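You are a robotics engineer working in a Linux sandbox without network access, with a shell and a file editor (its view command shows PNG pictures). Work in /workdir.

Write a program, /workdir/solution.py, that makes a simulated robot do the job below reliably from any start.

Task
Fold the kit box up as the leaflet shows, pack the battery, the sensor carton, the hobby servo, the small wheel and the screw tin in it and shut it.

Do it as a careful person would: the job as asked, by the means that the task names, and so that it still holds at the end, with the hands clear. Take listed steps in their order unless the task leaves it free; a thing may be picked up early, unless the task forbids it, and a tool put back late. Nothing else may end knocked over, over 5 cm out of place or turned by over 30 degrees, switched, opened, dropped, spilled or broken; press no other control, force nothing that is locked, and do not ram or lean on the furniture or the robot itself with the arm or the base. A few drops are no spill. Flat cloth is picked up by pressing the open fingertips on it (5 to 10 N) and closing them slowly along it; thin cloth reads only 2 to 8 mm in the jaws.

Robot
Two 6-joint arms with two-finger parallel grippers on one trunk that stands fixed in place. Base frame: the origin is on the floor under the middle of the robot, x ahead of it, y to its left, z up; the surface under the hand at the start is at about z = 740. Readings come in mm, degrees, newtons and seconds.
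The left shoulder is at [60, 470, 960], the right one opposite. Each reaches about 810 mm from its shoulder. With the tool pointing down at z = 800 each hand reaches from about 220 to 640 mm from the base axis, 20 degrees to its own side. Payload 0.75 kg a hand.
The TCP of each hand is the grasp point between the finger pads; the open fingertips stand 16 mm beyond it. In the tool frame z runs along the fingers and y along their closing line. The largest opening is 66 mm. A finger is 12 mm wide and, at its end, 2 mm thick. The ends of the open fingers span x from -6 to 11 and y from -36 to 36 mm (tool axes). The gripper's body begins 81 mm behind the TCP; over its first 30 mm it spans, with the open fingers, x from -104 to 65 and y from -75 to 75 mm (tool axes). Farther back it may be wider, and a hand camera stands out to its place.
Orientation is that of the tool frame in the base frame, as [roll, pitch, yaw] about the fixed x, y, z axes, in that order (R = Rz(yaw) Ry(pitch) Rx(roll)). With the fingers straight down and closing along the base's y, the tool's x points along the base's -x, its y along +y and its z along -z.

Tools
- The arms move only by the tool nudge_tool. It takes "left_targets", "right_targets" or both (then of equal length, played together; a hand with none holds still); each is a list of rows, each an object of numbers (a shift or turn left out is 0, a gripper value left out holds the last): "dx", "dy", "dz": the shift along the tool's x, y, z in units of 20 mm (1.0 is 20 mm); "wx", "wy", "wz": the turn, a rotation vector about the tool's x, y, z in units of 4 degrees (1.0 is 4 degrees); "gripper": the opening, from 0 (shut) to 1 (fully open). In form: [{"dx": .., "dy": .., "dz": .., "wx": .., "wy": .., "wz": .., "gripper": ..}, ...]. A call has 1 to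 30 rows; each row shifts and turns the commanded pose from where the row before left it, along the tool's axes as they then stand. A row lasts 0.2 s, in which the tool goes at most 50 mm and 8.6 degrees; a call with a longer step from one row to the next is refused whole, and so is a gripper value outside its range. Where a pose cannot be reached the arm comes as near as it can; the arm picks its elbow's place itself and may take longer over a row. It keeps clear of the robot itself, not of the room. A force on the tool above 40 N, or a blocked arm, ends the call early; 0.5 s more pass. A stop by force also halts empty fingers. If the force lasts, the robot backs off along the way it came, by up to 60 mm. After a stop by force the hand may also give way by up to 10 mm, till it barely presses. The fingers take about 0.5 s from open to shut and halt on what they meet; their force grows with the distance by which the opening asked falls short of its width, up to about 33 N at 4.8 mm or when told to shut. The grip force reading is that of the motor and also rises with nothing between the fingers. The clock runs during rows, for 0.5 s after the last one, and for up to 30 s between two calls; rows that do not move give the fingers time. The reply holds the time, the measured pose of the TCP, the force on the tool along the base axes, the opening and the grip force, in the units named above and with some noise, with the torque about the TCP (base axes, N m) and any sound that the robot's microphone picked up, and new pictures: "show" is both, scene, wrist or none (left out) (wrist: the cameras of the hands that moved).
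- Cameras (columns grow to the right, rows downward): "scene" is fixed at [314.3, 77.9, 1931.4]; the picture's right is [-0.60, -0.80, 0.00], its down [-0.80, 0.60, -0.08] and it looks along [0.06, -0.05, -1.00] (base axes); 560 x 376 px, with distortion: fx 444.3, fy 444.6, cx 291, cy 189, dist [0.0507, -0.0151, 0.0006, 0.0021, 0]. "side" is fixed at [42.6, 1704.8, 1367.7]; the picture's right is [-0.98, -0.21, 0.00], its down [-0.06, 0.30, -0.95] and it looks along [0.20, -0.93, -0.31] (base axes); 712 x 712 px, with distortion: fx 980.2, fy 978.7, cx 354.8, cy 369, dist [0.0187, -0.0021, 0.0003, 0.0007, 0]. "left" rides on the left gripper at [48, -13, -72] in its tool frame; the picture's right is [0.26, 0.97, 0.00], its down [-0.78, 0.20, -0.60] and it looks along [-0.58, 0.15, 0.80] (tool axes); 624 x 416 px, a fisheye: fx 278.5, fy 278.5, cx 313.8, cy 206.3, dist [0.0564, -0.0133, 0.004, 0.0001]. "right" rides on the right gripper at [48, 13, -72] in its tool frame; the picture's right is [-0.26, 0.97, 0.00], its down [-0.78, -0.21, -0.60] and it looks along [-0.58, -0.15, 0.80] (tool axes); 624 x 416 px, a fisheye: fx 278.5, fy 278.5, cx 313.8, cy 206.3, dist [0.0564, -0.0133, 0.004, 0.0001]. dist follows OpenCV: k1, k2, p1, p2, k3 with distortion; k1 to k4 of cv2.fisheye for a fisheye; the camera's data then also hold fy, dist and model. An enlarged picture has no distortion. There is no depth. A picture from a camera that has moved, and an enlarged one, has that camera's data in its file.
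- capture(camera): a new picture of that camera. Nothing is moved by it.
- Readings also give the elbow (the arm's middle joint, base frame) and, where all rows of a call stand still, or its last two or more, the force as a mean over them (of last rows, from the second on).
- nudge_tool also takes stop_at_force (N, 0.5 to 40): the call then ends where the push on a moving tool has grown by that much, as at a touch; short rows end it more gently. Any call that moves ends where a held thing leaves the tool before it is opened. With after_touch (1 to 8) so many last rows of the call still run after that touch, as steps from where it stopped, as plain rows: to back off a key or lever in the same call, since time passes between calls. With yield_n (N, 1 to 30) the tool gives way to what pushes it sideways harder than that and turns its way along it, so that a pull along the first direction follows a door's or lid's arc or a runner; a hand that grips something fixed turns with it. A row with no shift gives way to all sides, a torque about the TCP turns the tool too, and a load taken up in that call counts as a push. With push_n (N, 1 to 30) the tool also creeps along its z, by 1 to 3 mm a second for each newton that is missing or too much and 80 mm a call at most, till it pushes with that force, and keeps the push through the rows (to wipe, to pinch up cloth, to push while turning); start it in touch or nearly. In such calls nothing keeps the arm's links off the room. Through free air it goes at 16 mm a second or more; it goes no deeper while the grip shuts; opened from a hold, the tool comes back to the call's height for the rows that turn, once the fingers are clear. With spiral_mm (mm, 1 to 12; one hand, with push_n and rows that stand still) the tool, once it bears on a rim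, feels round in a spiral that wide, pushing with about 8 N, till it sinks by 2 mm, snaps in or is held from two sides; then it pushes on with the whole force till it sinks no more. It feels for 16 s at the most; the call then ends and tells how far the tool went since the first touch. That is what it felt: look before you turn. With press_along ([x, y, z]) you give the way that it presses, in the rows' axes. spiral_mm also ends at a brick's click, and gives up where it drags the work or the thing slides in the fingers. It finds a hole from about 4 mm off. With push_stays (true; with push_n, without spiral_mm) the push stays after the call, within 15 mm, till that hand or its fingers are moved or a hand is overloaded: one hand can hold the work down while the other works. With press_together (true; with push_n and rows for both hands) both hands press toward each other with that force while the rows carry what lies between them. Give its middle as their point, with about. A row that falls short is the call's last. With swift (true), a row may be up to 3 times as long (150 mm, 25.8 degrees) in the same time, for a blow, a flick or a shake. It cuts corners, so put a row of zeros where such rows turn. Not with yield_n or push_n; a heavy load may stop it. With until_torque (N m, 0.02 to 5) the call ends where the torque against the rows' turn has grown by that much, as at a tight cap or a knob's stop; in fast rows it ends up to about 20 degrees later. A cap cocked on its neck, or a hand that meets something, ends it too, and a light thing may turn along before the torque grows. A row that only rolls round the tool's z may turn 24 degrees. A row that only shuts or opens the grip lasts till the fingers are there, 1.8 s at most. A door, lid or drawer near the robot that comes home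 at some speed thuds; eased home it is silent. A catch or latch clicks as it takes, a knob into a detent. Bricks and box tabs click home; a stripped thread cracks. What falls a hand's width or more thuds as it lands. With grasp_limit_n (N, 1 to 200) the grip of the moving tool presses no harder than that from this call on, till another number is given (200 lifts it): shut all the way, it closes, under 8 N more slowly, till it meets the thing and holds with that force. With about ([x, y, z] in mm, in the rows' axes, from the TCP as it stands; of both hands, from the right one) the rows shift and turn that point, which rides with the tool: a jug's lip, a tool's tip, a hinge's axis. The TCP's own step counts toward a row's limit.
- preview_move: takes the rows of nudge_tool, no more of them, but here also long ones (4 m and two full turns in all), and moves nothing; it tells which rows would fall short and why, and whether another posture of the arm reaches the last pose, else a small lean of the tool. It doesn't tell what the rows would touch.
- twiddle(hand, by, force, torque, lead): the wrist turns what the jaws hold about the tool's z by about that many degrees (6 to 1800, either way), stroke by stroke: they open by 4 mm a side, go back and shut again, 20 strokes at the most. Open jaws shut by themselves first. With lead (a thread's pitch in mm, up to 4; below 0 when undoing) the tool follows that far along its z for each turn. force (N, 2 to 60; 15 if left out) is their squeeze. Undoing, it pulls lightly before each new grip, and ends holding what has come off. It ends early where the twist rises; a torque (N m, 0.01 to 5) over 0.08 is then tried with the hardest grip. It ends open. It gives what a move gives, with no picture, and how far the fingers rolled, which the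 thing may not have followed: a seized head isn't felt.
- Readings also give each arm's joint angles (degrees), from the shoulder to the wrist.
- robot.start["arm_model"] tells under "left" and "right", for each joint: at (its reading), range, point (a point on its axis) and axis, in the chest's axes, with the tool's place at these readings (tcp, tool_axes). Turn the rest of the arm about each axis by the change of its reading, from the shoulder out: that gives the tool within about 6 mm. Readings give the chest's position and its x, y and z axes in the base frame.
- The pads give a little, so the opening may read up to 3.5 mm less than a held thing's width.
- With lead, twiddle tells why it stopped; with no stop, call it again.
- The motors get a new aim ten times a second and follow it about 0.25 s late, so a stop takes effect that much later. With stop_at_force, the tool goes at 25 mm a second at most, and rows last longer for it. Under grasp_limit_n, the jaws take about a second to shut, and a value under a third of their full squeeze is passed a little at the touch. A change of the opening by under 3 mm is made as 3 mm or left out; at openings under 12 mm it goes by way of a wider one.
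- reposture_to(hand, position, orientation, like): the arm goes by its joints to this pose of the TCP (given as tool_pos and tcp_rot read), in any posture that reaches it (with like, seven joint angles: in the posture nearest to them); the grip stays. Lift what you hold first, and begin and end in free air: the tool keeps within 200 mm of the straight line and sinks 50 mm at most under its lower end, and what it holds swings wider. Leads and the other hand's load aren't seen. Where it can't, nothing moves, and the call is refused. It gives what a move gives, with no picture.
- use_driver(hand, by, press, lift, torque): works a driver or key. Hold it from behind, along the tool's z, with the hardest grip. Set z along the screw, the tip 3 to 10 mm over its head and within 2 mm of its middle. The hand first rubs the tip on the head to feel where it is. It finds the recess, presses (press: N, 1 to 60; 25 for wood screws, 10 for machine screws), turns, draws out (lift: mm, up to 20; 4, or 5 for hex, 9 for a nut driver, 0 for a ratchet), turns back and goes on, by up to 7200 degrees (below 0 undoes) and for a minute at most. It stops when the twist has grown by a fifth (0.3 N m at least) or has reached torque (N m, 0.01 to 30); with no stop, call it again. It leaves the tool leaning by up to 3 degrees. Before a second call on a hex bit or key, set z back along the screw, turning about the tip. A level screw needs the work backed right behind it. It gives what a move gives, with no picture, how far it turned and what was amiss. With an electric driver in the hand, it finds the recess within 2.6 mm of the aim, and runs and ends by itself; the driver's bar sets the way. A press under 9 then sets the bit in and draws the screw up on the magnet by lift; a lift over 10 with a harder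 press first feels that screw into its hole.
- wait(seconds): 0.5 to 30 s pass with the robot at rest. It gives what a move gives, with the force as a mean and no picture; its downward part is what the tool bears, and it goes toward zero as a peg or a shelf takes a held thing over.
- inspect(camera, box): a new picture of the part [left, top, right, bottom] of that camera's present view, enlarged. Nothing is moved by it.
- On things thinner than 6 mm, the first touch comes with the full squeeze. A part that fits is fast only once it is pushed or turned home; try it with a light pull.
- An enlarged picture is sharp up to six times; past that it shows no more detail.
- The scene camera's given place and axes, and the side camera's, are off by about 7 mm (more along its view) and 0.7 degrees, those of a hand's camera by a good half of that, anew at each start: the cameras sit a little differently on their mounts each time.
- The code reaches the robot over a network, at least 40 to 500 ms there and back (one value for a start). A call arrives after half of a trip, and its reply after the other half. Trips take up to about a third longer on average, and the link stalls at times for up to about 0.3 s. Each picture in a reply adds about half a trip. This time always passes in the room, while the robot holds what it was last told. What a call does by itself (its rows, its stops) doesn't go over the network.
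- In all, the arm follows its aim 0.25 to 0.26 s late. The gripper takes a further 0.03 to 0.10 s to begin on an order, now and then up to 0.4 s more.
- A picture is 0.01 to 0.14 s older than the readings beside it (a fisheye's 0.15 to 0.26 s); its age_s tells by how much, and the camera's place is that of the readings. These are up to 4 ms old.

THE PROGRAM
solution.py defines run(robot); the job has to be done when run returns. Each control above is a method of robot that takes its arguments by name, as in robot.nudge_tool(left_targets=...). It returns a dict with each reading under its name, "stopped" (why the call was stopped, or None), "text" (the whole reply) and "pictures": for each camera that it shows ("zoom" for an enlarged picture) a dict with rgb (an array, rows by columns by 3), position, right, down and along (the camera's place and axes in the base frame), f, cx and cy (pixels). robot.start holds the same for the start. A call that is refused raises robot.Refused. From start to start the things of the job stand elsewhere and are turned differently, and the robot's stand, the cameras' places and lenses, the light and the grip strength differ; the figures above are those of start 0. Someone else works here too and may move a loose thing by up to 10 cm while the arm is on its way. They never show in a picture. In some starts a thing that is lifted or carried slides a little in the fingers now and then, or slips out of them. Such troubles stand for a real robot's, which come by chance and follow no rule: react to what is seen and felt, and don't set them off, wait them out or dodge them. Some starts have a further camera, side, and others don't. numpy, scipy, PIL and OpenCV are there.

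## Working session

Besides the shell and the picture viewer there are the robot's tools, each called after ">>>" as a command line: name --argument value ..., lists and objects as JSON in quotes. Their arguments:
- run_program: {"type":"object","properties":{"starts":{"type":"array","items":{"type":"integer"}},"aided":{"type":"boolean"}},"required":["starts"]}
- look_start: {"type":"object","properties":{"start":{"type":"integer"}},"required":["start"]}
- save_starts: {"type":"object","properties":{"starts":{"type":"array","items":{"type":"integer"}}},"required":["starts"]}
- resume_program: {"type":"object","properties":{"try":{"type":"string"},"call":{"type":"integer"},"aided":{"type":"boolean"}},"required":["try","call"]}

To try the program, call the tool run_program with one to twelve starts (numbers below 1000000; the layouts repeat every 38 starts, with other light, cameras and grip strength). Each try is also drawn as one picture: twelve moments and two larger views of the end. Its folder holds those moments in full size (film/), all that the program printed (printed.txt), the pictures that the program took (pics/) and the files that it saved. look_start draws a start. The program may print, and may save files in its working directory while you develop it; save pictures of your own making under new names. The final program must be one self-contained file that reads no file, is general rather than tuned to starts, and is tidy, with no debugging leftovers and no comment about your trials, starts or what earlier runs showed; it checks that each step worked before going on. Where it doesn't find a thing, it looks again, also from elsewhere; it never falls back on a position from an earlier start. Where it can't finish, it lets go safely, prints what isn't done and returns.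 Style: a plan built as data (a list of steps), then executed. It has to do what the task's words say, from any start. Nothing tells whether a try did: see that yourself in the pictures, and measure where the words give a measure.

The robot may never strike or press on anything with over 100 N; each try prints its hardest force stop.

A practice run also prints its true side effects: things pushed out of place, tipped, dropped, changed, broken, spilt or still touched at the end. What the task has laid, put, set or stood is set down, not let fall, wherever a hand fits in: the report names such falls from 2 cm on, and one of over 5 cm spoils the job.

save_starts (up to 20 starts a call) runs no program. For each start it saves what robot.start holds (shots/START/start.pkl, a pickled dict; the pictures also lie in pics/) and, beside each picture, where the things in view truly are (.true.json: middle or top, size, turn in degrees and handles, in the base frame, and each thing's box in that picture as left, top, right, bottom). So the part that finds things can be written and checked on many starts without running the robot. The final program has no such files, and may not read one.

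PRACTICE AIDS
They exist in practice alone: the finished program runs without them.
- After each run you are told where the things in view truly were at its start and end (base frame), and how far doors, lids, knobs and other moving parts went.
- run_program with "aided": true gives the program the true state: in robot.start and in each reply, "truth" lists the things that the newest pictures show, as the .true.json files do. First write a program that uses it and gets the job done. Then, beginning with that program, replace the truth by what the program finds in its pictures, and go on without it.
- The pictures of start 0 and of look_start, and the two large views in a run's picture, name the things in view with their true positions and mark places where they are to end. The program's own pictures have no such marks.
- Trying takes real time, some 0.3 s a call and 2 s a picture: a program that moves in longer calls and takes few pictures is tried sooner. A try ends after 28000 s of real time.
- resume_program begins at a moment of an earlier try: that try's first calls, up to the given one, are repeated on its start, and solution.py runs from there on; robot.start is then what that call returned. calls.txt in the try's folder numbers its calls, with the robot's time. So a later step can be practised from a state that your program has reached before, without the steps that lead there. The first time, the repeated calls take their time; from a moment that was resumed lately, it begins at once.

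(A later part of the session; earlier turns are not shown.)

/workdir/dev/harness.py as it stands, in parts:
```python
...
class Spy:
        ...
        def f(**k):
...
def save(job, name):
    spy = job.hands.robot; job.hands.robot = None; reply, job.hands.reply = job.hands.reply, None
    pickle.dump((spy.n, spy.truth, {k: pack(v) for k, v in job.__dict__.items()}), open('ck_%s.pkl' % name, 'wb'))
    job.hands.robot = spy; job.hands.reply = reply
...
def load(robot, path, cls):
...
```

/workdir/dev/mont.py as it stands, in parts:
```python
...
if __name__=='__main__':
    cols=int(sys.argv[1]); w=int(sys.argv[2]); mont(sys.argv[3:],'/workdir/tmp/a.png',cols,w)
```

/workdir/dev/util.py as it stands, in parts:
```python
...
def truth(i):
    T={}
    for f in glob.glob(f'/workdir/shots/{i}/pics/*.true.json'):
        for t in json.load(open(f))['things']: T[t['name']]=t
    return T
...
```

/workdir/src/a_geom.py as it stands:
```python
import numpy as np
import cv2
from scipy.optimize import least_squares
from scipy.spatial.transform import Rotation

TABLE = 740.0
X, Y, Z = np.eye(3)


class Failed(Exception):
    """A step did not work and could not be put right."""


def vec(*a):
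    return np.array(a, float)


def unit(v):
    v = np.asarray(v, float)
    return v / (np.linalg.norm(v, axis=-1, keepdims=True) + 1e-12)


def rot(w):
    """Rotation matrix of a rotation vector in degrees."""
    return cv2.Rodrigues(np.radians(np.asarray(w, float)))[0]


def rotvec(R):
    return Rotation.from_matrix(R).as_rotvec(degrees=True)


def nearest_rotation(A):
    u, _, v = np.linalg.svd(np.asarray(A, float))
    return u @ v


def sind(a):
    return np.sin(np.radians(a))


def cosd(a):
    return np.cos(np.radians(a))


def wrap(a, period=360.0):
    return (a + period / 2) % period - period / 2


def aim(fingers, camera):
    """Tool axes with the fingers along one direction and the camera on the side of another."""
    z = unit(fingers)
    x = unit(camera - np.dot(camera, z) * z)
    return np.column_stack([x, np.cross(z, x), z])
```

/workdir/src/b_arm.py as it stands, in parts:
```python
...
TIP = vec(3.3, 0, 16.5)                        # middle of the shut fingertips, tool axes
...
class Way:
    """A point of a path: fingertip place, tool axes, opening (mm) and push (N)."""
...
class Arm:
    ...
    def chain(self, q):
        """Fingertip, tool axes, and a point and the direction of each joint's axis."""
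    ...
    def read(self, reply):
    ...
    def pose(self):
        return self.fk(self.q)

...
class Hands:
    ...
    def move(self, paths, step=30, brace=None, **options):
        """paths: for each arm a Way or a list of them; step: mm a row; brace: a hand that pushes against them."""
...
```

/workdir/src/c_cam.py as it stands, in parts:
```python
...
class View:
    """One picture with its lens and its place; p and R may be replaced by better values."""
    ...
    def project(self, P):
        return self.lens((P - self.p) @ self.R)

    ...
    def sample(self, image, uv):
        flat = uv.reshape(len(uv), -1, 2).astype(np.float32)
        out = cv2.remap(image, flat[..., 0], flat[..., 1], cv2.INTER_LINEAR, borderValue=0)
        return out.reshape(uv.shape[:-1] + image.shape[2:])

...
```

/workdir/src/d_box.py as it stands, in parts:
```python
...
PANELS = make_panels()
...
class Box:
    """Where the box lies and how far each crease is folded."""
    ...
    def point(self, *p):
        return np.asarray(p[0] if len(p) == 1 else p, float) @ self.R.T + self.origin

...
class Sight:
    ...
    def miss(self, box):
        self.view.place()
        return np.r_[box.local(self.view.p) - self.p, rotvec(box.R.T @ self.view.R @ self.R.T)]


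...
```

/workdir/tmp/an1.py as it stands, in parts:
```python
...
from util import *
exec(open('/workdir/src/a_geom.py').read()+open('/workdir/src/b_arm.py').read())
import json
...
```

```bash
cd /workdir; cat src/e_track.py dev/harness.py dev/job0.py dev/fold1.py dev/e11.py dev/e12.py dev/build.sh dev/show.sh
```

```text
def panel_rims():
    """Points along every panel's outline, flat: panel's number, place, outward direction, whether it is a cut."""
    index, P, N = [], [], []
    for i, (name, panel) in enumerate(PANELS.items()):
        for outline in [panel[3]] + (SLOTS if name == 'floor' else []):
            p, n = edge_points(outline)
            index, P, N = index + [i] * len(p), P + list(p), N + list(n)
    P, N = np.array(P), np.array(N)
    cut = ~np.any([in_outline(p[3], P + .5 * N) for p in PANELS.values()], 0)
    cut |= np.any([in_outline(o, P + .5 * N) for o in SLOTS], 0)
    return np.array(index), np.c_[P, np.full(len(P), CARD / 2)], np.c_[N, np.zeros(len(N))], cut


RIM_PANEL, RIM_AT, RIM_AWAY, RIM_CUT = panel_rims()


def placed(box):
    """Turn and shift of every panel in the base frame."""
    R, t = map(np.array, zip(*box.frames().values()))
    return box.R @ R, box.point(t)


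def first_hit(frames, eye, rays):
    """How far each ray goes before it meets card."""
    best = np.full(len(rays), np.inf)
    for R, t, panel in zip(*frames, PANELS.values()):
        o, d = (eye - t) @ R, rays @ R
        with np.errstate(divide='ignore', invalid='ignore'):
            far = np.nan_to_num((CARD / 2 - o[2]) / d[:, 2], posinf=-1, neginf=-1)
        hit = (far > 0) & in_outline(panel[3], o[:2] + d[:, :2] * far[:, None])
        best = np.where(hit, np.minimum(best, far), best)
    return best


def visible_rims(view, box):
    """The rim points that should show as an edge of a white face: numbers, flat places, pixels, normals."""
    frames = placed(box)
    R, t = frames[0][RIM_PANEL], frames[1][RIM_PANEL]
    mid, away, normal = np.einsum('nij,nj->ni', R, RIM_AT) + t, np.einsum('nij,nj->ni', R, RIM_AWAY), R[:, :, 2]
    facing = (unit(view.p - mid) * normal).sum(1)
    flat = RIM_AT + np.sign(facing)[:, None] * Z * CARD / 2
    P = np.einsum('nij,nj->ni', R, flat) + t
    u, n = view.across(P, np.cross(away, normal), away)
    keep = np.flatnonzero(view.inside(u) & (np.abs(facing) > .12) & (unit(P - view.p) @ view.R[:, 2] > .2))
    P, u, n = P[keep], u[keep], n[keep]
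    far = np.linalg.norm(P - view.p, axis=1)
    cut_face = ((view.project(2 * mid[keep] - P) - u) * n).sum(1) * RIM_CUT[keep]
    clear = first_hit(frames, view.p, view.rays(u - 3 * n)) > far - 3 - 2 / np.abs(facing[keep]) - far * .015
    table = np.isinf(first_hit(frames, view.p, view.rays(u + (2 + cut_face.clip(0))[:, None] * n)))
    good = clear & (table | (cut_face > 1.2)) & (view.sample(view.hidden, u) < .5)
    return keep[good], flat[keep][good], u[good], n[good]


def white_edges(view, u, n, reach):
    """Looks across each point for the nearest strong fall from white card to anything darker."""
    s = np.arange(-reach - 3, reach + 3.1, .5)
    uv = u[:, None] + s[None, :, None] * n[:, None]
    red, hidden = view.sample(view.red, uv), view.sample(view.hidden, uv)
    i, k = np.arange(6, len(s) - 6), np.arange(len(u))
    before, step, after = (red[:, i - 2 + d] - red[:, i + 2 + d] for d in (-1, 0, 1))
    share = step / (red[:, i - 4] + 15)
    good = (share > .13) & (step >= before) & (step >= after) & (hidden[:, i] < .5) & view.inside(uv[:, i])
    score = np.where(good, np.log(share.clip(.01, .3)) - np.abs(s[i]) / reach, -9)
    j = score.argmax(1)
    a, b, c = before[k, j], step[k, j], after[k, j]
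    off = s[i[j]] + .25 * (c - a) / np.maximum(2 * b - a - c, 1e-3)
    return score[k, j] > -9, u + off[:, None] * n


def track(box, views, creases=(), reaches=(24, 14, 8, 4, 2.5)):
    """Fits the box's place and these creases' angles to the pictures; returns, by panel, rim points met and sought."""
    at0, fold0, eyes = box.at.copy(), [box.fold[c] for c in creases], [(v.p, v.R) for v in views]
    spread = np.r_[20, 20, 5, np.full(len(creases), 20), np.tile([.5, .5, .5, .2, .2, .2], len(views))]
    x = np.zeros(len(spread))

    def put(x):
        box.at = at0 + x[:3]
        box.fold.update(zip(creases, fold0 + x[3:3 + len(creases)]))
        for view, (p, R), y in zip(views, eyes, x[3 + len(creases):].reshape(-1, 6)):
            view.p, view.R = p + y[:3], rot(y[3:]) @ R

    def edges():
        R, t = placed(box)
        return np.concatenate([((v.project(np.einsum('nij,nj->ni', R[i], flat) + t[i]) - u) * n).sum(1)
                               for v, i, flat, u, n in found])

    def misses(x):
        put(x)
        return np.r_[edges() / max(.7, reach / 5), 3 * x / spread]

    for reach in reaches:
        found, sought = [], np.zeros(len(PANELS))
        for view in views:
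            keep, flat, guess, n = visible_rims(view, box)
            if len(keep):
                good, u = white_edges(view, guess, n, reach)
                found.append((view, RIM_PANEL[keep][good], flat[good], u[good], n[good]))
                sought += np.bincount(RIM_PANEL[keep], minlength=len(PANELS))
        if not found:
            return {name: (0, 0) for name in PANELS}
        x = least_squares(misses, x, loss='cauchy', x_scale=np.minimum(spread, 1), max_nfev=8).x
        put(x)
    met = np.bincount(np.concatenate([f[1] for f in found])[np.abs(edges()) < 1.2], minlength=len(PANELS))
    return dict(zip(PANELS, zip(met, sought)))

# ================================================================ dev harness (not in the final program)
import json, pickle, time, os, traceback
np.set_printoptions(precision=1, suppress=True, linewidth=200)
_out = open('out.txt', 'w')
def say(*a): print(*a, file=_out, flush=True)
class Spy:
    def __init__(s, robot, n=0):
        s._r = robot; s.start = robot.start; s.Refused = robot.Refused; s.n = n; s.truth = {}; s.fresh = set(); s.log = open('log.jsonl', 'w'); s.note(robot.start); s.last = robot.start; s.tag = ''
    def note(s, r):
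        if r.get('truth'):
            s.fresh = {t['name'] for t in r['truth']}
            s.truth.update({t['name']: t for t in r['truth']})
    def __getattr__(s, name):
        def f(**k):
            s.n += 1
            try: r = getattr(s._r, name)(**k)
            except s.Refused as e:
                say(s.n, 'REFUSED', name, e); raise
            s.note(r)
            if 'clock' in r: s.last = r
            d = {a: b for a, b in r.items() if a not in ('pictures', 'text')}
            d['n'] = s.n; d['call'] = name; d['tag'] = s.tag; d['pics'] = list(r.get('pictures') or [])
            s.log.write(json.dumps(d, default=str) + '\n'); s.log.flush()
            odd = {a: b for a, b in d.items() if not a.startswith(('left_', 'right_', 'chest', 'clock', 'truth', 'n', 'call', 'tag', 'pics', 'stops so far')) and 'joints allow' not in a and b and name not in ('inspect', 'capture')}
            if odd: say(s.n, '!!', odd)
            return r
        return f
    def folds(s):
        return ' '.join('%s=%.0f' % (n[8:].replace('right ', 'R').replace('left ', 'L').replace(' ', '_'), s.truth[n]['now']) for n in sorted(s.fresh) if 'now' in s.truth[n] and abs(s.truth[n]['now']) > .5)
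    def box(s):
        t = s.truth['kit box']; return 'box %s %s%s' % (t['centre'], t['yaw'], ' tilt %s' % t['tilt'] if t.get('tilt') else '')
def save(job, name):
    spy = job.hands.robot; job.hands.robot = None; reply, job.hands.reply = job.hands.reply, None
    pickle.dump((spy.n, spy.truth, {k: pack(v) for k, v in job.__dict__.items()}), open('ck_%s.pkl' % name, 'wb'))
    job.hands.robot = spy; job.hands.reply = reply
def pack(o):
    if type(o).__name__ == 'Arm': return ('@arm', o.name)
    if type(o).__name__ == 'Hands': return ('@hands', {a.name: dict(a.__dict__) for a in o.arms})
    if type(o).__name__ in ('Box', 'View'): return ('@' + type(o).__name__, {k: pack(v) for k, v in o.__dict__.items() if k not in ('rgb', 'red', 'blueness', 'hidden')})
    if isinstance(o, dict): return {k: pack(v) for k, v in o.items()}
    if isinstance(o, (list, tuple)): return type(o)(pack(v) for v in o)
    return o
def load(robot, path, cls):
    n, truth, d = pickle.load(open('/workdir/runs/' + path, 'rb'))
    spy = Spy(robot, n); spy.truth = {**truth, **spy.truth}
    hands = Hands.__new__(Hands); hands.robot = spy; hands.reply = robot.start
    for name, a in d['hands'][1].items():
        arm = Arm.__new__(Arm); arm.__dict__.update(a); setattr(hands, name, arm)
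    hands.arms = hands.left, hands.right
    def un(o):
        if isinstance(o, tuple) and o and isinstance(o[0], str) and o[0].startswith('@'):
            if o[0] == '@arm': return getattr(hands, o[1])
            if o[0] == '@hands': return hands
            c = globals()[o[0][1:]]; x = c.__new__(c); x.__dict__.update({k: un(v) for k, v in o[1].items()}); return x
        if isinstance(o, dict): return {k: un(v) for k, v in o.items()}
        if isinstance(o, (list, tuple)): return type(o)(un(v) for v in o)
        return o
    job = cls.__new__(cls); job.__dict__.update({k: un(v) for k, v in d.items()})
    return job
_shots = [0]
def peek(job, tag, at=(0, 0, 25), half=170, cams=('side',)):
    from PIL import Image
    spy = job.hands.robot
    for cam in cams:
        v = job.fixed[cam]; P = job.box.point(at); u = v.project(P); k = half * v.f[0] / np.linalg.norm(P - v.p); W, H = v.size
        r = spy.inspect(camera=cam, box=[int(max(0, u[0] - k)), int(max(0, u[1] - k * H / W)), int(min(W, u[0] + k)), int(min(H, u[1] + k * H / W))])
        im = r['pictures']['zoom']['rgb']
        Image.fromarray((255 * (im / 255.) ** .7).astype('u1')).save('p%03d_%s_%s.jpg' % (spy.n, tag, cam), quality=90)
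        say(spy.n, tag, cam, spy.folds(), spy.box())
def state(job, tag=''):
    b = job.box; save(job, str(job.hands.robot.n))
    say(job.hands.robot.n, tag, 't=%.0f' % job.hands.reply['clock'], ' | '.join('%s tip %s F %s w %.1f' % (a.name[0], b.local(a.tip()), a.force @ b.R, a.width) for a in job.hands.arms))

def overlay(view, box, name):
    from PIL import Image
    im = cv2.resize((255 * (view.rgb / 255) ** .7).astype('u1'), None, fx=2, fy=2, interpolation=cv2.INTER_LINEAR)
    keep, flat, u, n = visible_rims(view, box)
    if len(keep):
        good, e = white_edges(view, u, n, 2.5)
        for a, b, g in zip(u, e, good): cv2.circle(im, tuple(int(c) for c in np.round((a * 2 + .5) * 4)), 7, (0, 255, 0) if g and np.linalg.norm(a - b) < 1.2 else (255, 0, 0), -1, cv2.LINE_AA, 2)
    Image.fromarray(im).save(name, quality=88)
def short(name): return name if isinstance(name, str) else ('R' if name[1] > 0 else 'L') + name[0].replace(' ', '_')
def look(job, arms, creases=(), tag='', **k):
    H, box = job.hands, job.box; spy = H.robot
    pics = H.reply.get('pictures') or {}
    views = [View(pics[a.name] if a.name in pics else H.call('capture', camera=a.name)['pictures'][a.name]).ride_on(a) for a in arms]
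    before = box.at.copy(); t = time.process_time()
    pickle.dump((pack(box), [(pack(v), v.rgb.astype('u1')) for v in views], creases, spy.truth, spy.fresh), open('v%03d.pkl' % spy.n, 'wb'))
    got = track(box, views, creases, **k)
    say(spy.n, 'look', tag, box.at, 'moved', box.at - before, ' '.join('%s=%.0f(%d/%d)' % (short(c), box.fold[c], *got[c]) for c in creases), 'all %d/%d' % tuple(np.sum(list(got.values()), 0)), '%.1fs' % (time.process_time() - t), '|', spy.folds(), spy.box())
    for v in views: overlay(v, box, 'o%03d_%s_%s.jpg' % (spy.n, tag, v.arm.name))
    return got
class Job:
    def __init__(s, robot):
        s.hands = Hands(robot)
        s.fixed = {c: View(p) for c, p in robot.start['pictures'].items() if c in ('scene', 'side')}
    def shots(s, *arms):
        return [View(s.hands.call('capture', camera=a.name)['pictures'][a.name]).ride_on(a) for a in arms]
    def setup(s):
        H = s.hands
        s.box, score = find_blank(s.fixed['scene']); box = s.box
        for a in H.arms:
            H.swing(a, vec(330, a.side * 250, 960), aim(-Z, -X), a.q)
        mid = box.point(0, 83, 0); seen = []; views = {a: [] for a in H.arms}
        for k, (x, y, z, yaw, tx, ty) in enumerate([(-10, 130, 190, -20, 0, 0), (30, 150, 110, -80, -10, 0), (-40, 190, 70, -80, 0, -15), (-60, 170, 90, -20, 15, -10), (20, 170, 70, 40, -15, 5), (-20, 150, 90, 80, 0, 5)]):
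            H.move({a: Way(mid + vec(x, a.side * y, z), aim(vec(sind(tx), a.side * sind(ty), -1), rot(Z * a.side * yaw) @ -X), 66, dwell=1) for a in H.arms}, step=40, show='wrist')
            for a in H.arms:
                v = View(H.reply['pictures'][a.name]).ride_on(a); views[a].append(v)
                if k == 0: a.mount = fit_mount([v]); v.place()
                best = None; p0, R0 = v.p, v.R
                for d in ([(0, 0), (25, 0), (-25, 0), (0, 25), (0, -25)] if k == 0 else [(0, 0)]):
                    v.p, v.R = p0 + vec(*d, 0), R0
                    e = fit_view(v, box, (30, 20, 12, 6, 3, 2), (15, 4))
                    if best is None or e.count > best.count: best = e
                say(k, a.name, best.count, 'miss', best.miss(box)); seen.append(best)
            if k in (0, 5):
                if k == 5:
                    for a in H.arms: a.mount = fit_mount(views[a])
                say('cal', calibrate(box, seen), box.at)
        for e in seen: say('   res', e.view.arm.name, e.miss(box))
        for a in H.arms: say(a.name, a.offset, a.droop * 10, a.shift, a.mount)
class Crease:
    """A crease on the table seen across: u points out of it, v along it."""
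    def __init__(s, box, at, out, width, length, camera, pitch):
        s.box, s.at, s.out, s.L, s.length, s.camera, s.pitch = box, vec(*at, 0), vec(*out, 0), width, length, vec(*camera, 0), pitch
    @property
    def u(s): return s.box.R @ s.out
    def R(s, tilt):
        cam = s.box.R @ s.camera
        return rot(np.cross(s.u, Z) * tilt) @ aim(-Z * cosd(s.pitch) - cam * sind(s.pitch), cam)
    def across(s, tilt): return s.u * cosd(tilt) + Z * sind(tilt)
    def way(s, u, z, tilt, half, **k):
        R = s.R(tilt)
        return Way(s.box.point(s.at) + s.u * u + Z * z - s.across(tilt) * half - R[:, 2] * 4.85 * abs(np.tan(np.radians(s.pitch))), R, **k)
    def finger(s, arm, sign=1):
        p, R = arm.pose(); p = p + R[:, 1] * np.sign(R[:, 1] @ s.u) * sign * arm.width / 2 + R[:, 2] * 4.85 * abs(np.tan(np.radians(s.pitch))) - s.box.point(s.at)
        return vec(p @ s.u, p[2], p @ np.cross(s.u, Z))
def torque(length, angle, most=0):
    return 2.4e-2 * length * (angle - .58 * max(0, max(angle, most) - 20) + 6)
def pinch(job, arm, cr, tilt, h, tag, d=8.5, gap=5.5):
    H = job.hands; w = cr.L + d + gap
    def inner(z, a, w, **k): return cr.way(-d, z + 2.5 * sind(max(a, 0)), a, -w / 2, **k)
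    def span(a): return d * cosd(a) + np.sqrt(cr.L ** 2 - (h + d * sind(a)) ** 2)
    down = vec(0, 0, -11)
    H.move({arm: inner(10 + h, -2, w, grip=w)}, step=10)
    if not h: H.settle(arm)
    H.move({arm: [inner(6, -2, w, step=5), inner(CARD, -2, w, push=down, dwell=1), inner(CARD, -2, span(0), grip=span(0) - 11, push=down, dwell=3),
                  inner(CARD, tilt, span(tilt), push=down, step=8)]}, step=3, grasp_limit_n=7)
    state(job, tag); say('   grip', H.reply[arm.name + '_gripper_force'], cr.finger(arm), cr.finger(arm, -1))
    H.move({arm: [inner(CARD + 3, tilt, w, grip=w), inner(12 + h * 3, tilt / 2, w, step=10)]}, step=4)
def hold(job, arm, p, R, force=18):
    job.hands.move({arm: [Way(p + Z * 70, R, 0), Way(p + Z * (CARD + 6), R), Way(p + Z * (CARD + 1.5), R, push=(0, 0, -force), step=3)]}, step=25)
def lift(job, arm, by=60):
    p, R = arm.pose(); job.hands.move({arm: [Way(p + Z * 6, R, step=3), Way(p + Z * by, R)]}, step=20)
def bend(job, arm, brace, cr, rest, stops, tag, peeker=None):
    H = job.hands; h = min(12, cr.L * sind(rest) - 2)
    def at(t, g=1, **k):
        if t <= 90: u, z, r = cr.L * cosd(t) + 1.4 * sind(t), 1.4 + cr.L * sind(t) - 1.4 * cosd(t) - h, cr.L
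        else: r = cr.L - h; u, z = r * cosd(t) + 1.4 * sind(t), 1.4 + r * sind(t) - 1.4 * cosd(t)
        F = torque(cr.length, t) / r
        push = -cr.u * max(5.2, F) if t <= 90 else (cr.across(t + 90) - cr.across(t) * min(.5, (t - 90) / 120)) * F
        return cr.way(u, z, 0, 33, push=g * push, **k)
    z0 = cr.L * sind(rest) - h
    H.move({arm: [cr.way(cr.L + 6, z0 + 25, 0, 33, grip=66), cr.way(cr.L + 6, z0, 0, 33, step=10), at(rest, step=2)]}, step=20, brace=brace)
    t0 = rest
    for t1 in stops:
        H.move({arm: [at(t) for t in np.linspace(t0, t1, int((t1 - t0) / 7) + 2)[1:]]}, step=8, brace=brace)
        state(job, tag + str(t1)); say('    finger', cr.finger(arm), 'lag', arm.goal[0] - arm.tip()); t0 = t1
        if peeker: peeker(tag + str(t1))
    end = .58 * (t1 - 20)
    back = [at(t, .8 * (t - end) / (t1 - end)) for t in np.linspace(t1, end, 9)[1:]]
    H.move({arm: back + [cr.way(cr.L * cosd(end) + 10, cr.L - h, 0, 33), cr.way(cr.L * cosd(end) + 10, 75, 0, 33, step=15)]}, step=8, brace=brace)
def run(robot):
    job = load(robot, '008_start0/ck_cal.pkl', Job)
    H, box = job.hands, job.box; L, Rr = H.arms; B = box.R; P = box.point
    H.move({Rr: Way(P(0, 100, 120), B @ aim(vec(-.3, -.5, -1), -Y), 0), L: Way(P(60, -70, 90), B @ aim(-Z, -Y))})
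    hold(job, Rr, P(0, 60, 0), B @ aim(vec(-.3, -.5, -1), -Y)); state(job, 'held')
    for s in (1, -1):
        def pk(tag): peek(job, tag, (s * 80, 0, 30), 120)
        cr = Crease(box, (s * SIDE, -50), (s, 0), 51.7, 186, (0, -1), 15); name = ('side', s)
        if s < 0: H.move({L: cr.way(50, 90, 0, 33)})
        H.move({L: cr.way(55, 35, 0, 33, grip=66, dwell=1)}, show='wrist'); look(job, [L], [('side', 1)] if s < 0 else [], 'pre')
        pinch(job, L, cr, 12, 0, 'p1'); box.fold[name] = 6; look(job, [L], [name], 'p1')
        pinch(job, L, cr, 27, 5, 'p2'); H.move({L: cr.way(58, 45, 0, 33, grip=66)}); box.fold[name] = 16; look(job, [L], [name], 'p2'); pk('p2')
        bend(job, L, Rr, cr, box.fold[name], (60, 100, 138), 'b', pk); box.fold[name] = 70; look(job, [L, Rr], [name], 'rel'); pk('rel')
    H.move({L: Way(P(0, -120, 130), B @ aim(-Z, -Y))}); look(job, [L, Rr], [('side', 1), ('side', -1)], 'end'); peek(job, 'end'); state(job, 'end')
def run(robot):
    job = Job(Spy(robot)); H = job.hands; rng = np.random.default_rng(3); data = []
    for a in H.arms: H.swing(a, vec(330, a.side * 250, 960), aim(-Z, -X), a.q)
    def rec(tag):
        for a in H.arms: data.append((tag, a.name, H.reply['clock'], a.q.copy(), a.aimed.copy(), a.trend.copy(), a.weight(a.q), a.force.copy(), np.array(H.reply[a.name + '_ft_torque']), a.chain(a.q), a.goal[0] - a.tip()))
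    for k in range(14):
        r, az = rng.uniform(330, 590), rng.uniform(-35, 0)
        p = vec(60 + r * cosd(az), 470 + r * sind(az), rng.uniform(880, 930)); tx, ty = rng.uniform(-25, 25, 2); yaw = rng.uniform(-100, 60)
        def way(a, d=np.zeros(3), **kw):
            m = vec(1, a.side, 1); return Way((p + d) * m, aim(vec(sind(tx), sind(ty), -1) * m, (rot(Z * yaw) @ -X) * m), 30, **kw)
        try:
            H.move({a: way(a) for a in H.arms}, step=40); rec('far')
            H.move({a: way(a, -Z * 15) for a in H.arms}, step=5); rec('down')
            if k % 3 == 0: H.call('wait', seconds=1); rec('wait')
            H.move({a: way(a, -Z * 11) for a in H.arms}, step=2); rec('up')
            d = np.r_[rng.normal(size=2) * 8, -11]
            H.move({a: way(a, d) for a in H.arms}, step=4); rec('side')
        except Failed as e: say(e)
    pickle.dump(data, open('data.pkl', 'wb'))
#!/bin/bash
# usage: build.sh extra-files...
cd /workdir; cat src/[a-e]_*.py dev/harness.py "$@" > solution.py; python3 -m py_compile solution.py
#!/bin/bash
# show.sh [cols] [width] : last run's log and pictures
cd /workdir; d=$(ls -d runs/* | sort | tail -1); echo $d; cut -c1-${3:-170} $d/out.txt; cat $d/printed.txt | tail -15; python3 dev/mont.py ${4:-3} ${5:-560} $(ls $d/o[0-9]*.jpg 2>/dev/null| head -24) 2>/dev/null && cp tmp/a.png tmp/b.png; python3 dev/mont.py ${1:-4} ${2:-400} $(ls $d/p[0-9]*.jpg | head -24)
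```

View /workdir/start0/pics/000_scene.png

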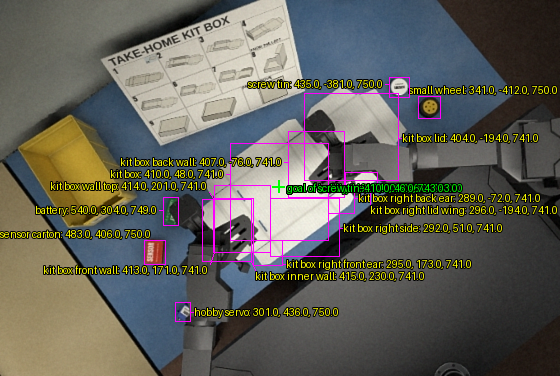

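View /workdir/start0/pics/000_side.png

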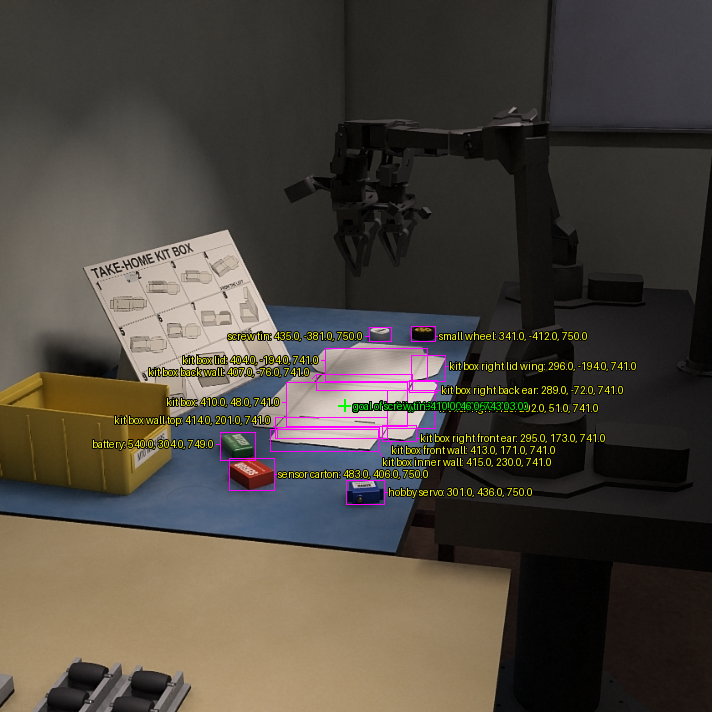

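```bash
cd /workdir; cat > tmp/an16.py <<'E'
import pickle, numpy as np
np.set_printoptions(precision=3, suppress=True, linewidth=200)
for s in (0,8,16):
    D=pickle.load(open(f'runs/016_start{s}/data.pkl','rb'))
    for arm in ('left','right'):
        d=[x for x in D if x[1]==arm and x[0]!='wait']
        q=np.array([x[3] for x in d]); a=np.array([x[4] for x in d]); tr=np.array([x[5] for x in d]); w=np.array([x[6] for x in d]); miss=np.array([x[10] for x in d])
        print(s,arm,len(d),'miss rms',np.sqrt((miss**2).mean(0)),'mean',miss.mean(0))
        for j in range(6):
            e=a[:,j]-q[:,j]
            A=np.c_[np.ones(len(e)),w[:,j],tr[:,j],tr[:,j]*abs(w[:,j])] if j in(1,2) else np.c_[np.ones(len(e)),w[:,j],tr[:,j]] if j in (3,4) else np.c_[np.ones(len(e)),tr[:,j]]
            c,*_=np.linalg.lstsq(A,e,rcond=None)
            print('   j',j,c,'res',np.std(e-A@c).round(3),'w range',w[:,j].min().round(2),w[:,j].max().round(2))
E
python3 tmp/an16.py
```

```text
0 left 52 miss rms [0.729 0.666 0.981] mean [ 0.46  -0.027 -0.236]
   j 0 [-0.025  0.102] res 0.087 w range 0.0 0.0
   j 1 [ 0.332 -0.21   0.272  0.078] res 0.112 w range 4.1 8.89
   j 2 [-0.207 -0.041 -0.271  0.22 ] res 0.227 w range 3.14 3.73
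   j 3 [-0.01  -0.842  0.176] res 0.176 w range -0.31 0.16
   j 4 [-0.258  0.456  0.184] res 0.228 w range -0.1 0.23
   j 5 [-0.08   0.172] res 0.269 w range -0.04 0.04
0 right 52 miss rms [0.566 0.688 0.934] mean [0.109 0.246 0.155]
   j 0 [0.015 0.13 ] res 0.1 w range 0.0 0.0
   j 1 [-0.215 -0.12  -0.114  0.143] res 0.129 w range 4.09 8.86
   j 2 [ 1.376 -0.556 -0.781  0.348] res 0.263 w range 3.13 3.74
   j 3 [-0.023 -0.675  0.172] res 0.169 w range -0.31 0.16
   j 4 [ 0.098 -0.932  0.142] res 0.196 w range -0.09 0.23
   j 5 [0.036 0.229] res 0.209 w range -0.04 0.04
8 left 52 miss rms [0.754 0.837 1.045] mean [-0.13  -0.622  0.194]
   j 0 [0.053 0.117] res 0.085 w range 0.0 0.0
   j 1 [-0.19  -0.123  0.267  0.072] res 0.155 w range 4.1 8.86
   j 2 [ 0.768 -0.369  0.875 -0.158] res 0.261 w range 3.14 3.74
   j 3 [ 0.023 -0.471  0.171] res 0.143 w range -0.31 0.16
   j 4 [ 0.074 -0.39   0.112] res 0.213 w range -0.09 0.23
   j 5 [0.035 0.211] res 0.187 w range -0.04 0.04
8 right 52 miss rms [0.471 0.761 1.485] mean [-0.056 -0.002  1.095]
   j 0 [-0.04   0.158] res 0.081 w range 0.0 0.0
   j 1 [-0.149 -0.152  0.133  0.106] res 0.128 w range 4.1 8.88
   j 2 [ 0.5   -0.279 -0.72   0.364] res 0.189 w range 3.14 3.73
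   j 3 [ 0.043 -0.642  0.191] res 0.13 w range -0.31 0.16
   j 4 [ 0.131 -0.847  0.244] res 0.175 w range -0.09 0.22
   j 5 [-0.123  0.17 ] res 0.172 w range -0.04 0.04
16 left 52 miss rms [0.58  0.727 1.002] mean [ 0.092 -0.063  0.23 ]
   j 0 [-0.014  0.15 ] res 0.09 w range 0.0 0.0
   j 1 [ 0.131 -0.177  0.147  0.106] res 0.152 w range 4.08 8.88
   j 2 [-0.171 -0.095  0.362  0.033] res 0.236 w range 3.14 3.74
   j 3 [-0.013 -0.599  0.232] res 0.127 w range -0.31 0.16
   j 4 [ 0.076 -0.268  0.195] res 0.238 w range -0.1 0.23
   j 5 [-0.032  0.232] res 0.187 w range -0.04 0.04
16 right 52 miss rms [0.943 0.621 0.87 ] mean [0.635 0.021 0.25 ]
   j 0 [-0.     0.082] res 0.091 w range 0.0 0.0
   j 1 [-0.067 -0.137 -0.091  0.141] res 0.146 w range 4.09 8.87
   j 2 [ 0.2   -0.244 -0.148  0.182] res 0.323 w range 3.14 3.74
   j 3 [-0.05  -0.701  0.163] res 0.17 w range -0.31 0.16
   j 4 [ 0.142 -0.884  0.151] res 0.254 w range -0.09 0.23
   j 5 [-0.004  0.173] res 0.188 w range -0.04 0.04
```

```bash
cd /workdir
cat > dev/e13.py <<'E'
def run(robot):
    job = load(robot, '008_start0/ck_cal.pkl', Job)
    H, box = job.hands, job.box; L, Rr = H.arms
    H.move({Rr: Way(vec(330, -330, 1000), aim(-Z, -X)), L: Way(vec(400, 230, 1000), aim(-Z, -X))})
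    v = job.fixed['side']; p = vec(430, 230, 1080); d = unit((p - v.p) * (1, 1, 0)); out = []
    for k, (yaw, g) in enumerate([(0, 66), (0, 0), (90, 0), (90, 66), (135, 66), (45, 66)]):
        R = rot(Z * (-yaw)) @ aim(-Z, -d)
        R = rot(np.cross(Z, d) * 0) @ R
        H.move({L: Way(p, R, g, dwell=3)}, step=40)
        u = v.project(p + Z * 110); kk = 150 * v.f[0] / np.linalg.norm(p - v.p)
        r = H.robot.inspect(camera='side', box=[int(u[0] - kk), int(u[1] - kk), int(u[0] + kk), int(u[1] + kk)])
        out.append((r['pictures']['zoom'], L.pose(), L.width, L.chain(L.q)))
    pickle.dump(out, open('hand.pkl', 'wb'))
E
dev/build.sh dev/job0.py dev/fold1.py dev/e13.py
```

```text
(no output)
```

>>> resume_program --try "008_start0" --call 8 --aided true

```text
start 0: the program crashed; ended at 34 s after 9 calls; force stops 0; side effects: none; picture: runs/017_start0/film.png
truly, at the start (base frame, mm): kit box middle [410.0, 48.0, 741.0], turned 179.0 degrees; battery middle [540.0, 304.0, 749.0], turned 128.0 degrees; kit box inside top [410.0, 46.0, 743.0], turned 179.0 degrees; sensor carton middle [483.0, 406.0, 750.0], turned -41.0 degrees; hobby servo middle [301.0, 436.0, 750.0], turned 20.0 degrees; small wheel middle [341.0, -412.0, 750.0], turned 125.0 degrees; screw tin middle [435.0, -381.0, 750.0], turned 57.0 degrees; kit box right back ear middle [289.0, -72.0, 741.0], turned to 0.0 degrees (shut 90.0, open 0.0); kit box back wall middle [407.0, -76.0, 741.0], turned to -0.0 degrees (shut 90.0, open 0.0); kit box right lid wing middle [296.0, -194.0, 741.0], turned to 0.0 degrees (shut 90.0, open 0.0); kit box lid middle [404.0, -194.0, 741.0], turned to 0.0 degrees (shut 90.0, open 0.0); kit box right side middle [292.0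, 51.0, 741.0], turned to 0.0 degrees (shut 90.0, open 0.0); kit box wall top middle [414.0, 201.0, 741.0], turned to -0.0 degrees (shut 90.0, open 0.0); kit box front wall middle [413.0, 171.0, 741.0], turned to -0.0 degrees (shut 90.0, open 0.0); kit box inner wall middle [415.0, 230.0, 741.0], turned to -0.0 degrees (shut 90.0, open 0.0); kit box right front ear middle [295.0, 173.0, 741.0], turned to -0.0 degrees (shut 90.0, open 0.0)
truly, at the end (base frame, mm): kit box middle [410.0, 48.0, 741.0], turned 179.0 degrees; battery middle [540.0, 304.0, 749.0], turned 128.0 degrees; kit box inside top [410.0, 46.0, 743.0], turned 179.0 degrees; sensor carton middle [483.0, 406.0, 750.0], turned -41.0 degrees; hobby servo middle [301.0, 436.0, 750.0], turned 20.0 degrees; small wheel middle [341.0, -412.0, 750.0], turned 125.0 degrees; screw tin middle [435.0, -381.0, 750.0], turned 57.0 degrees; kit box lid flap middle [401.0, -307.0, 741.0], turned to 0.0 degrees (shut 90.0, open 0.0); kit box right lid wing middle [296.0, -194.0, 741.0], turned to 0.0 degrees (shut 90.0, open 0.0); kit box lid middle [404.0, -194.0, 741.0], turned to 0.0 degrees (shut 90.0, open 0.0); kit box left lid wing middle [512.0, -200.0, 741.0], turned to 0.0 degrees (shut 90.0, open 0.0); kit box inner wall middle [415.0, 230.0, 741.0], turned to -0.0 degrees (shut 90.0, open 0.0); kit box wall top middle [414.0, 201.0, 741.0], turned to -0.0 degrees (shut 90.0, open 0.0); kit box front wall middle [413.0, 171.0, 741.0], turned to -0.0 degrees (shut 90.0, open 0.0); kit box left front ear middle [531.0, 167.0, 741.0], turned to -0.0 degrees (shut 90.0, open 0.0); kit box right back ear middle [289.0, -72.0, 741.0], turned to 0.0 degrees (shut 90.0, open 0.0)
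truly, parts that move: kit box right back ear turns from 90 (shut) to 0 (open) degrees: 0 at the start, 0 to 0 on the way, 0 at the end; kit box back wall turns from 90 (shut) to 0 (open) degrees: -0 at the start, -0 to -0 on the way, -0 at the end; kit box right lid wing turns from 90 (shut) to 0 (open) degrees: 0 at the start, 0 to 0 on the way, 0 at the end; kit box lid turns from 90 (shut) to 0 (open) degrees: 0 at the start, 0 to 0 on the way, 0 at the end; kit box right side turns from 90 (shut) to 0 (open) degrees: 0 at the start, 0 to 0 on the way, 0 at the end; kit box wall top turns from 90 (shut) to 0 (open) degrees: -0 at the start, -0 to -0 on the way, -0 at the end; kit box front wall turns from 90 (shut) to 0 (open) degrees: -0 at the start, -0 to -0 on the way, -0 at the end; kit box inner wall turns from 90 (shut) to 0 (open) degrees: -0 at the start, -0 to -0 on the way, -0 at the end
Traceback (most recent call last):
  File "solution.py", line 911, in run
    H.move({L: Way(p, R, g, dwell=3)}, step=40)
    ~~~~~~^^^^^^^^^^^^^^^^^^^^^^^^^^^^^^^^^^^^^
  File "solution.py", line 241, in move
    tracks = {arm: arm.stations(ways, step) for arm, ways in paths.items()}
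                   ~~~~~~~~~~~~^^^^^^^^^^^^
  File "solution.py", line 177, in stations
    raise Failed('the %s arm cannot reach %s' % (self.name, np.round(way.p)))
<run_path>.Failed: the left arm cannot reach [ 430.  230. 1080.]
```

```bash
cd /workdir; sed -i 's/p = vec(430, 230, 1080)/p = vec(430, 230, 990)/; s/\[(0, 66), (0, 0), (90, 0), (90, 66), (135, 66), (45, 66)\]/[(-90, 0), (-90, 66), (-45, 66), (0, 66), (0, 0)]/' dev/e13.py; dev/build.sh dev/job0.py dev/fold1.py dev/e13.py; python3 - <<'E'
import pickle
s=pickle.load(open('/workdir/shots/0/start.pkl','rb'))
print(s['arm_model']['left']['range'], s['arm_model']['left']['at'])
E
```

```text
[[-175.0, 175.0], [-104.0, 70.0], [0.0, 0.0], [2.0, 178.0], [-175.0, 175.0], [-105.0, 126.0], [-175.0, 175.0]] [41.08, 9.07, 0.0, 82.03, 0.09, 89.82, 40.92]
```

>>> resume_program --try "008_start0" --call 8 --aided true

```text
start 0: the program ran to its end; ended at 33 s after 11 calls; force stops 0; side effects: none; picture: runs/018_start0/film.png
truly, at the start (base frame, mm): kit box middle [410.0, 48.0, 741.0], turned 179.0 degrees; battery middle [540.0, 304.0, 749.0], turned 128.0 degrees; kit box inside top [410.0, 46.0, 743.0], turned 179.0 degrees; sensor carton middle [483.0, 406.0, 750.0], turned -41.0 degrees; hobby servo middle [301.0, 436.0, 750.0], turned 20.0 degrees; small wheel middle [341.0, -412.0, 750.0], turned 125.0 degrees; screw tin middle [435.0, -381.0, 750.0], turned 57.0 degrees; kit box right back ear middle [289.0, -72.0, 741.0], turned to 0.0 degrees (shut 90.0, open 0.0); kit box back wall middle [407.0, -76.0, 741.0], turned to -0.0 degrees (shut 90.0, open 0.0); kit box right lid wing middle [296.0, -194.0, 741.0], turned to 0.0 degrees (shut 90.0, open 0.0); kit box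 lid middle [404.0, -194.0, 741.0], turned to 0.0 degrees (shut 90.0, open 0.0); kit box right side middle [292.0, 51.0, 741.0], turned to 0.0 degrees (shut 90.0, open 0.0); kit box wall top middle [414.0, 201.0, 741.0], turned to -0.0 degrees (shut 90.0, open 0.0); kit box front wall middle [413.0, 171.0, 741.0], turned to -0.0 degrees (shut 90.0, open 0.0); kit box inner wall middle [415.0, 230.0, 741.0], turned to -0.0 degrees (shut 90.0, open 0.0); kit box right front ear middle [295.0, 173.0, 741.0], turned to -0.0 degrees (shut 90.0, open 0.0)
truly, at the end (base frame, mm): kit box middle [410.0, 48.0, 741.0], turned 179.0 degrees; battery middle [540.0, 304.0, 749.0], turned 128.0 degrees; kit box inside top [410.0, 46.0, 743.0], turned 179.0 degrees; sensor carton middle [483.0, 406.0, 750.0], turned -41.0 degrees; hobby servo middle [301.0, 436.0, 750.0], turned 20.0 degrees; small wheel middle [341.0, -412.0, 750.0], turned 125.0 degrees; screw tin middle [435.0, -381.0, 750.0], turned 57.0 degrees; kit box inner wall middle [415.0, 230.0, 741.0], turned to -0.0 degrees (shut 90.0, open 0.0); kit box wall top middle [414.0, 201.0, 741.0], turned to -0.0 degrees (shut 90.0, open 0.0); kit box front wall middle [413.0, 171.0, 741.0], turned to -0.0 degrees (shut 90.0, open 0.0); kit box lid flap middle [401.0, -307.0, 741.0], turned to 0.0 degrees (shut 90.0, open 0.0); kit box left front ear middle [531.0, 167.0, 741.0], turned to -0.0 degrees (shut 90.0, open 0.0); kit box right front ear middle [295.0, 173.0, 741.0], turned to -0.0 degrees (shut 90.0, open 0.0); kit box right lid wing middle [296.0, -194.0, 741.0], turned to 0.0 degrees (shut 90.0, open 0.0); kit box lid middle [404.0, -194.0, 741.0], turned to 0.0 degrees (shut 90.0, open 0.0); kit box left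 side middle [528.0, 45.0, 741.0], turned to 0.0 degrees (shut 90.0, open 0.0)
truly, parts that move: kit box right back ear turns from 90 (shut) to 0 (open) degrees: 0 at the start, 0 to 0 on the way, 0 at the end; kit box back wall turns from 90 (shut) to 0 (open) degrees: -0 at the start, -0 to -0 on the way, -0 at the end; kit box right lid wing turns from 90 (shut) to 0 (open) degrees: 0 at the start, 0 to 0 on the way, 0 at the end; kit box lid turns from 90 (shut) to 0 (open) degrees: 0 at the start, 0 to 0 on the way, 0 at the end; kit box right side turns from 90 (shut) to 0 (open) degrees: 0 at the start, 0 to 0 on the way, 0 at the end; kit box wall top turns from 90 (shut) to 0 (open) degrees: -0 at the start, -0 to -0 on the way, -0 at the end; kit box front wall turns from 90 (shut) to 0 (open) degrees: -0 at the start, -0 to -0 on the way, -0 at the end; kit box inner wall turns from 90 (shut) to 0 (open) degrees: -0 at the start, -0 to -0 on the way, -0 at the end
```

```bash
cd /workdir; cat dev/util.py; cat > tmp/hand.py <<'E'
import sys,pickle
exec(open('/workdir/src/a_geom.py').read()); exec(open('/workdir/src/c_cam.py').read())
from PIL import Image
D=pickle.load(open('/workdir/runs/018_start0/hand.pkl','rb'))
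ims=[]
for k,ax in ((0,0),(1,0),(3,1),(4,1)):
    pic,(p,R),w,ch=D[k]
    v=View(pic)
    a=np.arange(-130,130,.5); z=np.arange(-240,20,.5)
    P=p+R[:,ax]*a[None,:,None]+R[:,2]*z[:,None,None]
    im=v.sample(pic['rgb'].astype(np.float32),v.project(P))
    im=(255*np.clip(im/90,0,1)**.7).astype('u1').copy()
    for g in range(-120,130,20):
        x=int((g+130)*2); cv2.line(im,(x,0),(x,519),(0,200,255) if g else (255,0,0),1) if g%40==0 else None; cv2.putText(im,str(g),(x-12,12),0,.35,(255,255,0))
    for g in range(-240,20,20):
        y=int((g+240)*2); cv2.line(im,(0,y),(519,y),(0,200,255) if g else (255,0,0),1) if g%40==0 else None; cv2.putText(im,str(g),(0,y),0,.35,(255,255,0))
    ims.append(im)
Image.fromarray(np.vstack([np.hstack(ims[:2]),np.hstack(ims[2:])])).save('/workdir/tmp/a.png')
E
python3 tmp/hand.py
```

```text
import json,numpy as np,cv2,glob,pickle,os
from PIL import Image
np.set_printoptions(precision=1,suppress=True,linewidth=200)
def load(f):
    f=f.replace('.png','')
    p=json.load(open(f+'.json'))
    p={k:(np.array(v,float) if isinstance(v,list) else v) for k,v in p.items()}
    p['rgb']=np.array(Image.open(f+'.png').convert('RGB')); return p
def truth(i):
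    T={}
    for f in glob.glob(f'/workdir/shots/{i}/pics/*.true.json'):
        for t in json.load(open(f))['things']: T[t['name']]=t
    return T
def last(): return sorted(glob.glob('/workdir/runs/*'),key=lambda s:int(os.path.basename(s).split('_')[0]))[-1]
```

View /workdir/tmp/a.png

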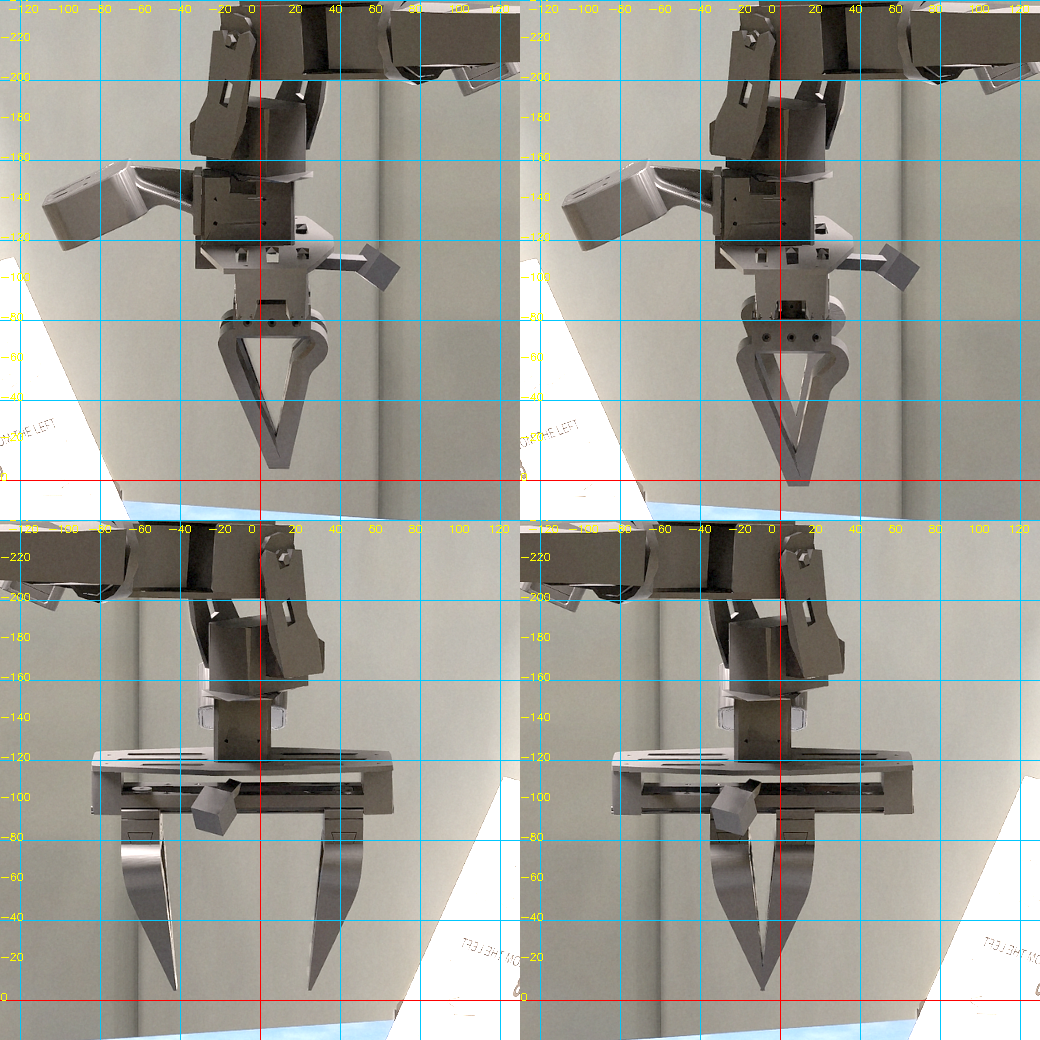

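```bash
cd /workdir
cat > tmp/lay.py <<'E'
exec(open('/workdir/dev/util.py').read())
for f in 'a_geom c_cam d_box'.split(): exec(open(f'/workdir/src/{f}.py').read())
W,Hh=300,170; k=.2
tiles=[]
for i in range(38):
    T=truth(i); s=pickle.load(open(f'/workdir/shots/{i}/start.pkl','rb')); v=View(s['pictures']['scene'])
    xs=np.arange(800,100,-1/.25); ys=np.arange(750,-750,-1/.25)
    grid=np.stack(np.broadcast_arrays(xs[:,None],ys[None],742.),-1)
    im=v.sample(s['pictures']['scene']['rgb'],v.project(grid)); im=(255*(im/255)**.6).astype('u1').copy()
    px=lambda P:np.round(np.c_[(750-P[:,1])*.25,(800-P[:,0])*.25]).astype(np.int32)
    yaw=T['kit box']['yaw']; rev=abs(wrap(yaw))<90
    b=Box(390,-50 if rev else 50,0 if rev else 180)
    for p in PANELS.values(): cv2.polylines(im,[px(b.point(np.c_[p[3],np.zeros(len(p[3]))]))],True,(255,0,0),1)
    cv2.putText(im,'%d %d,%d,%d'%(i,*T['kit box']['centre'][:2],yaw),(2,12),0,.45,(255,255,0))
    tiles.append(im)
tiles+= [tiles[0]*0]*2
for n in range(2):
    Image.fromarray(np.vstack([np.hstack(tiles[n*20+r*4:n*20+r*4+4]) for r in range(5)])).save('/workdir/tmp/%s.png'%'ab'[n])
E
python3 tmp/lay.py
```

```text
(no output)
```

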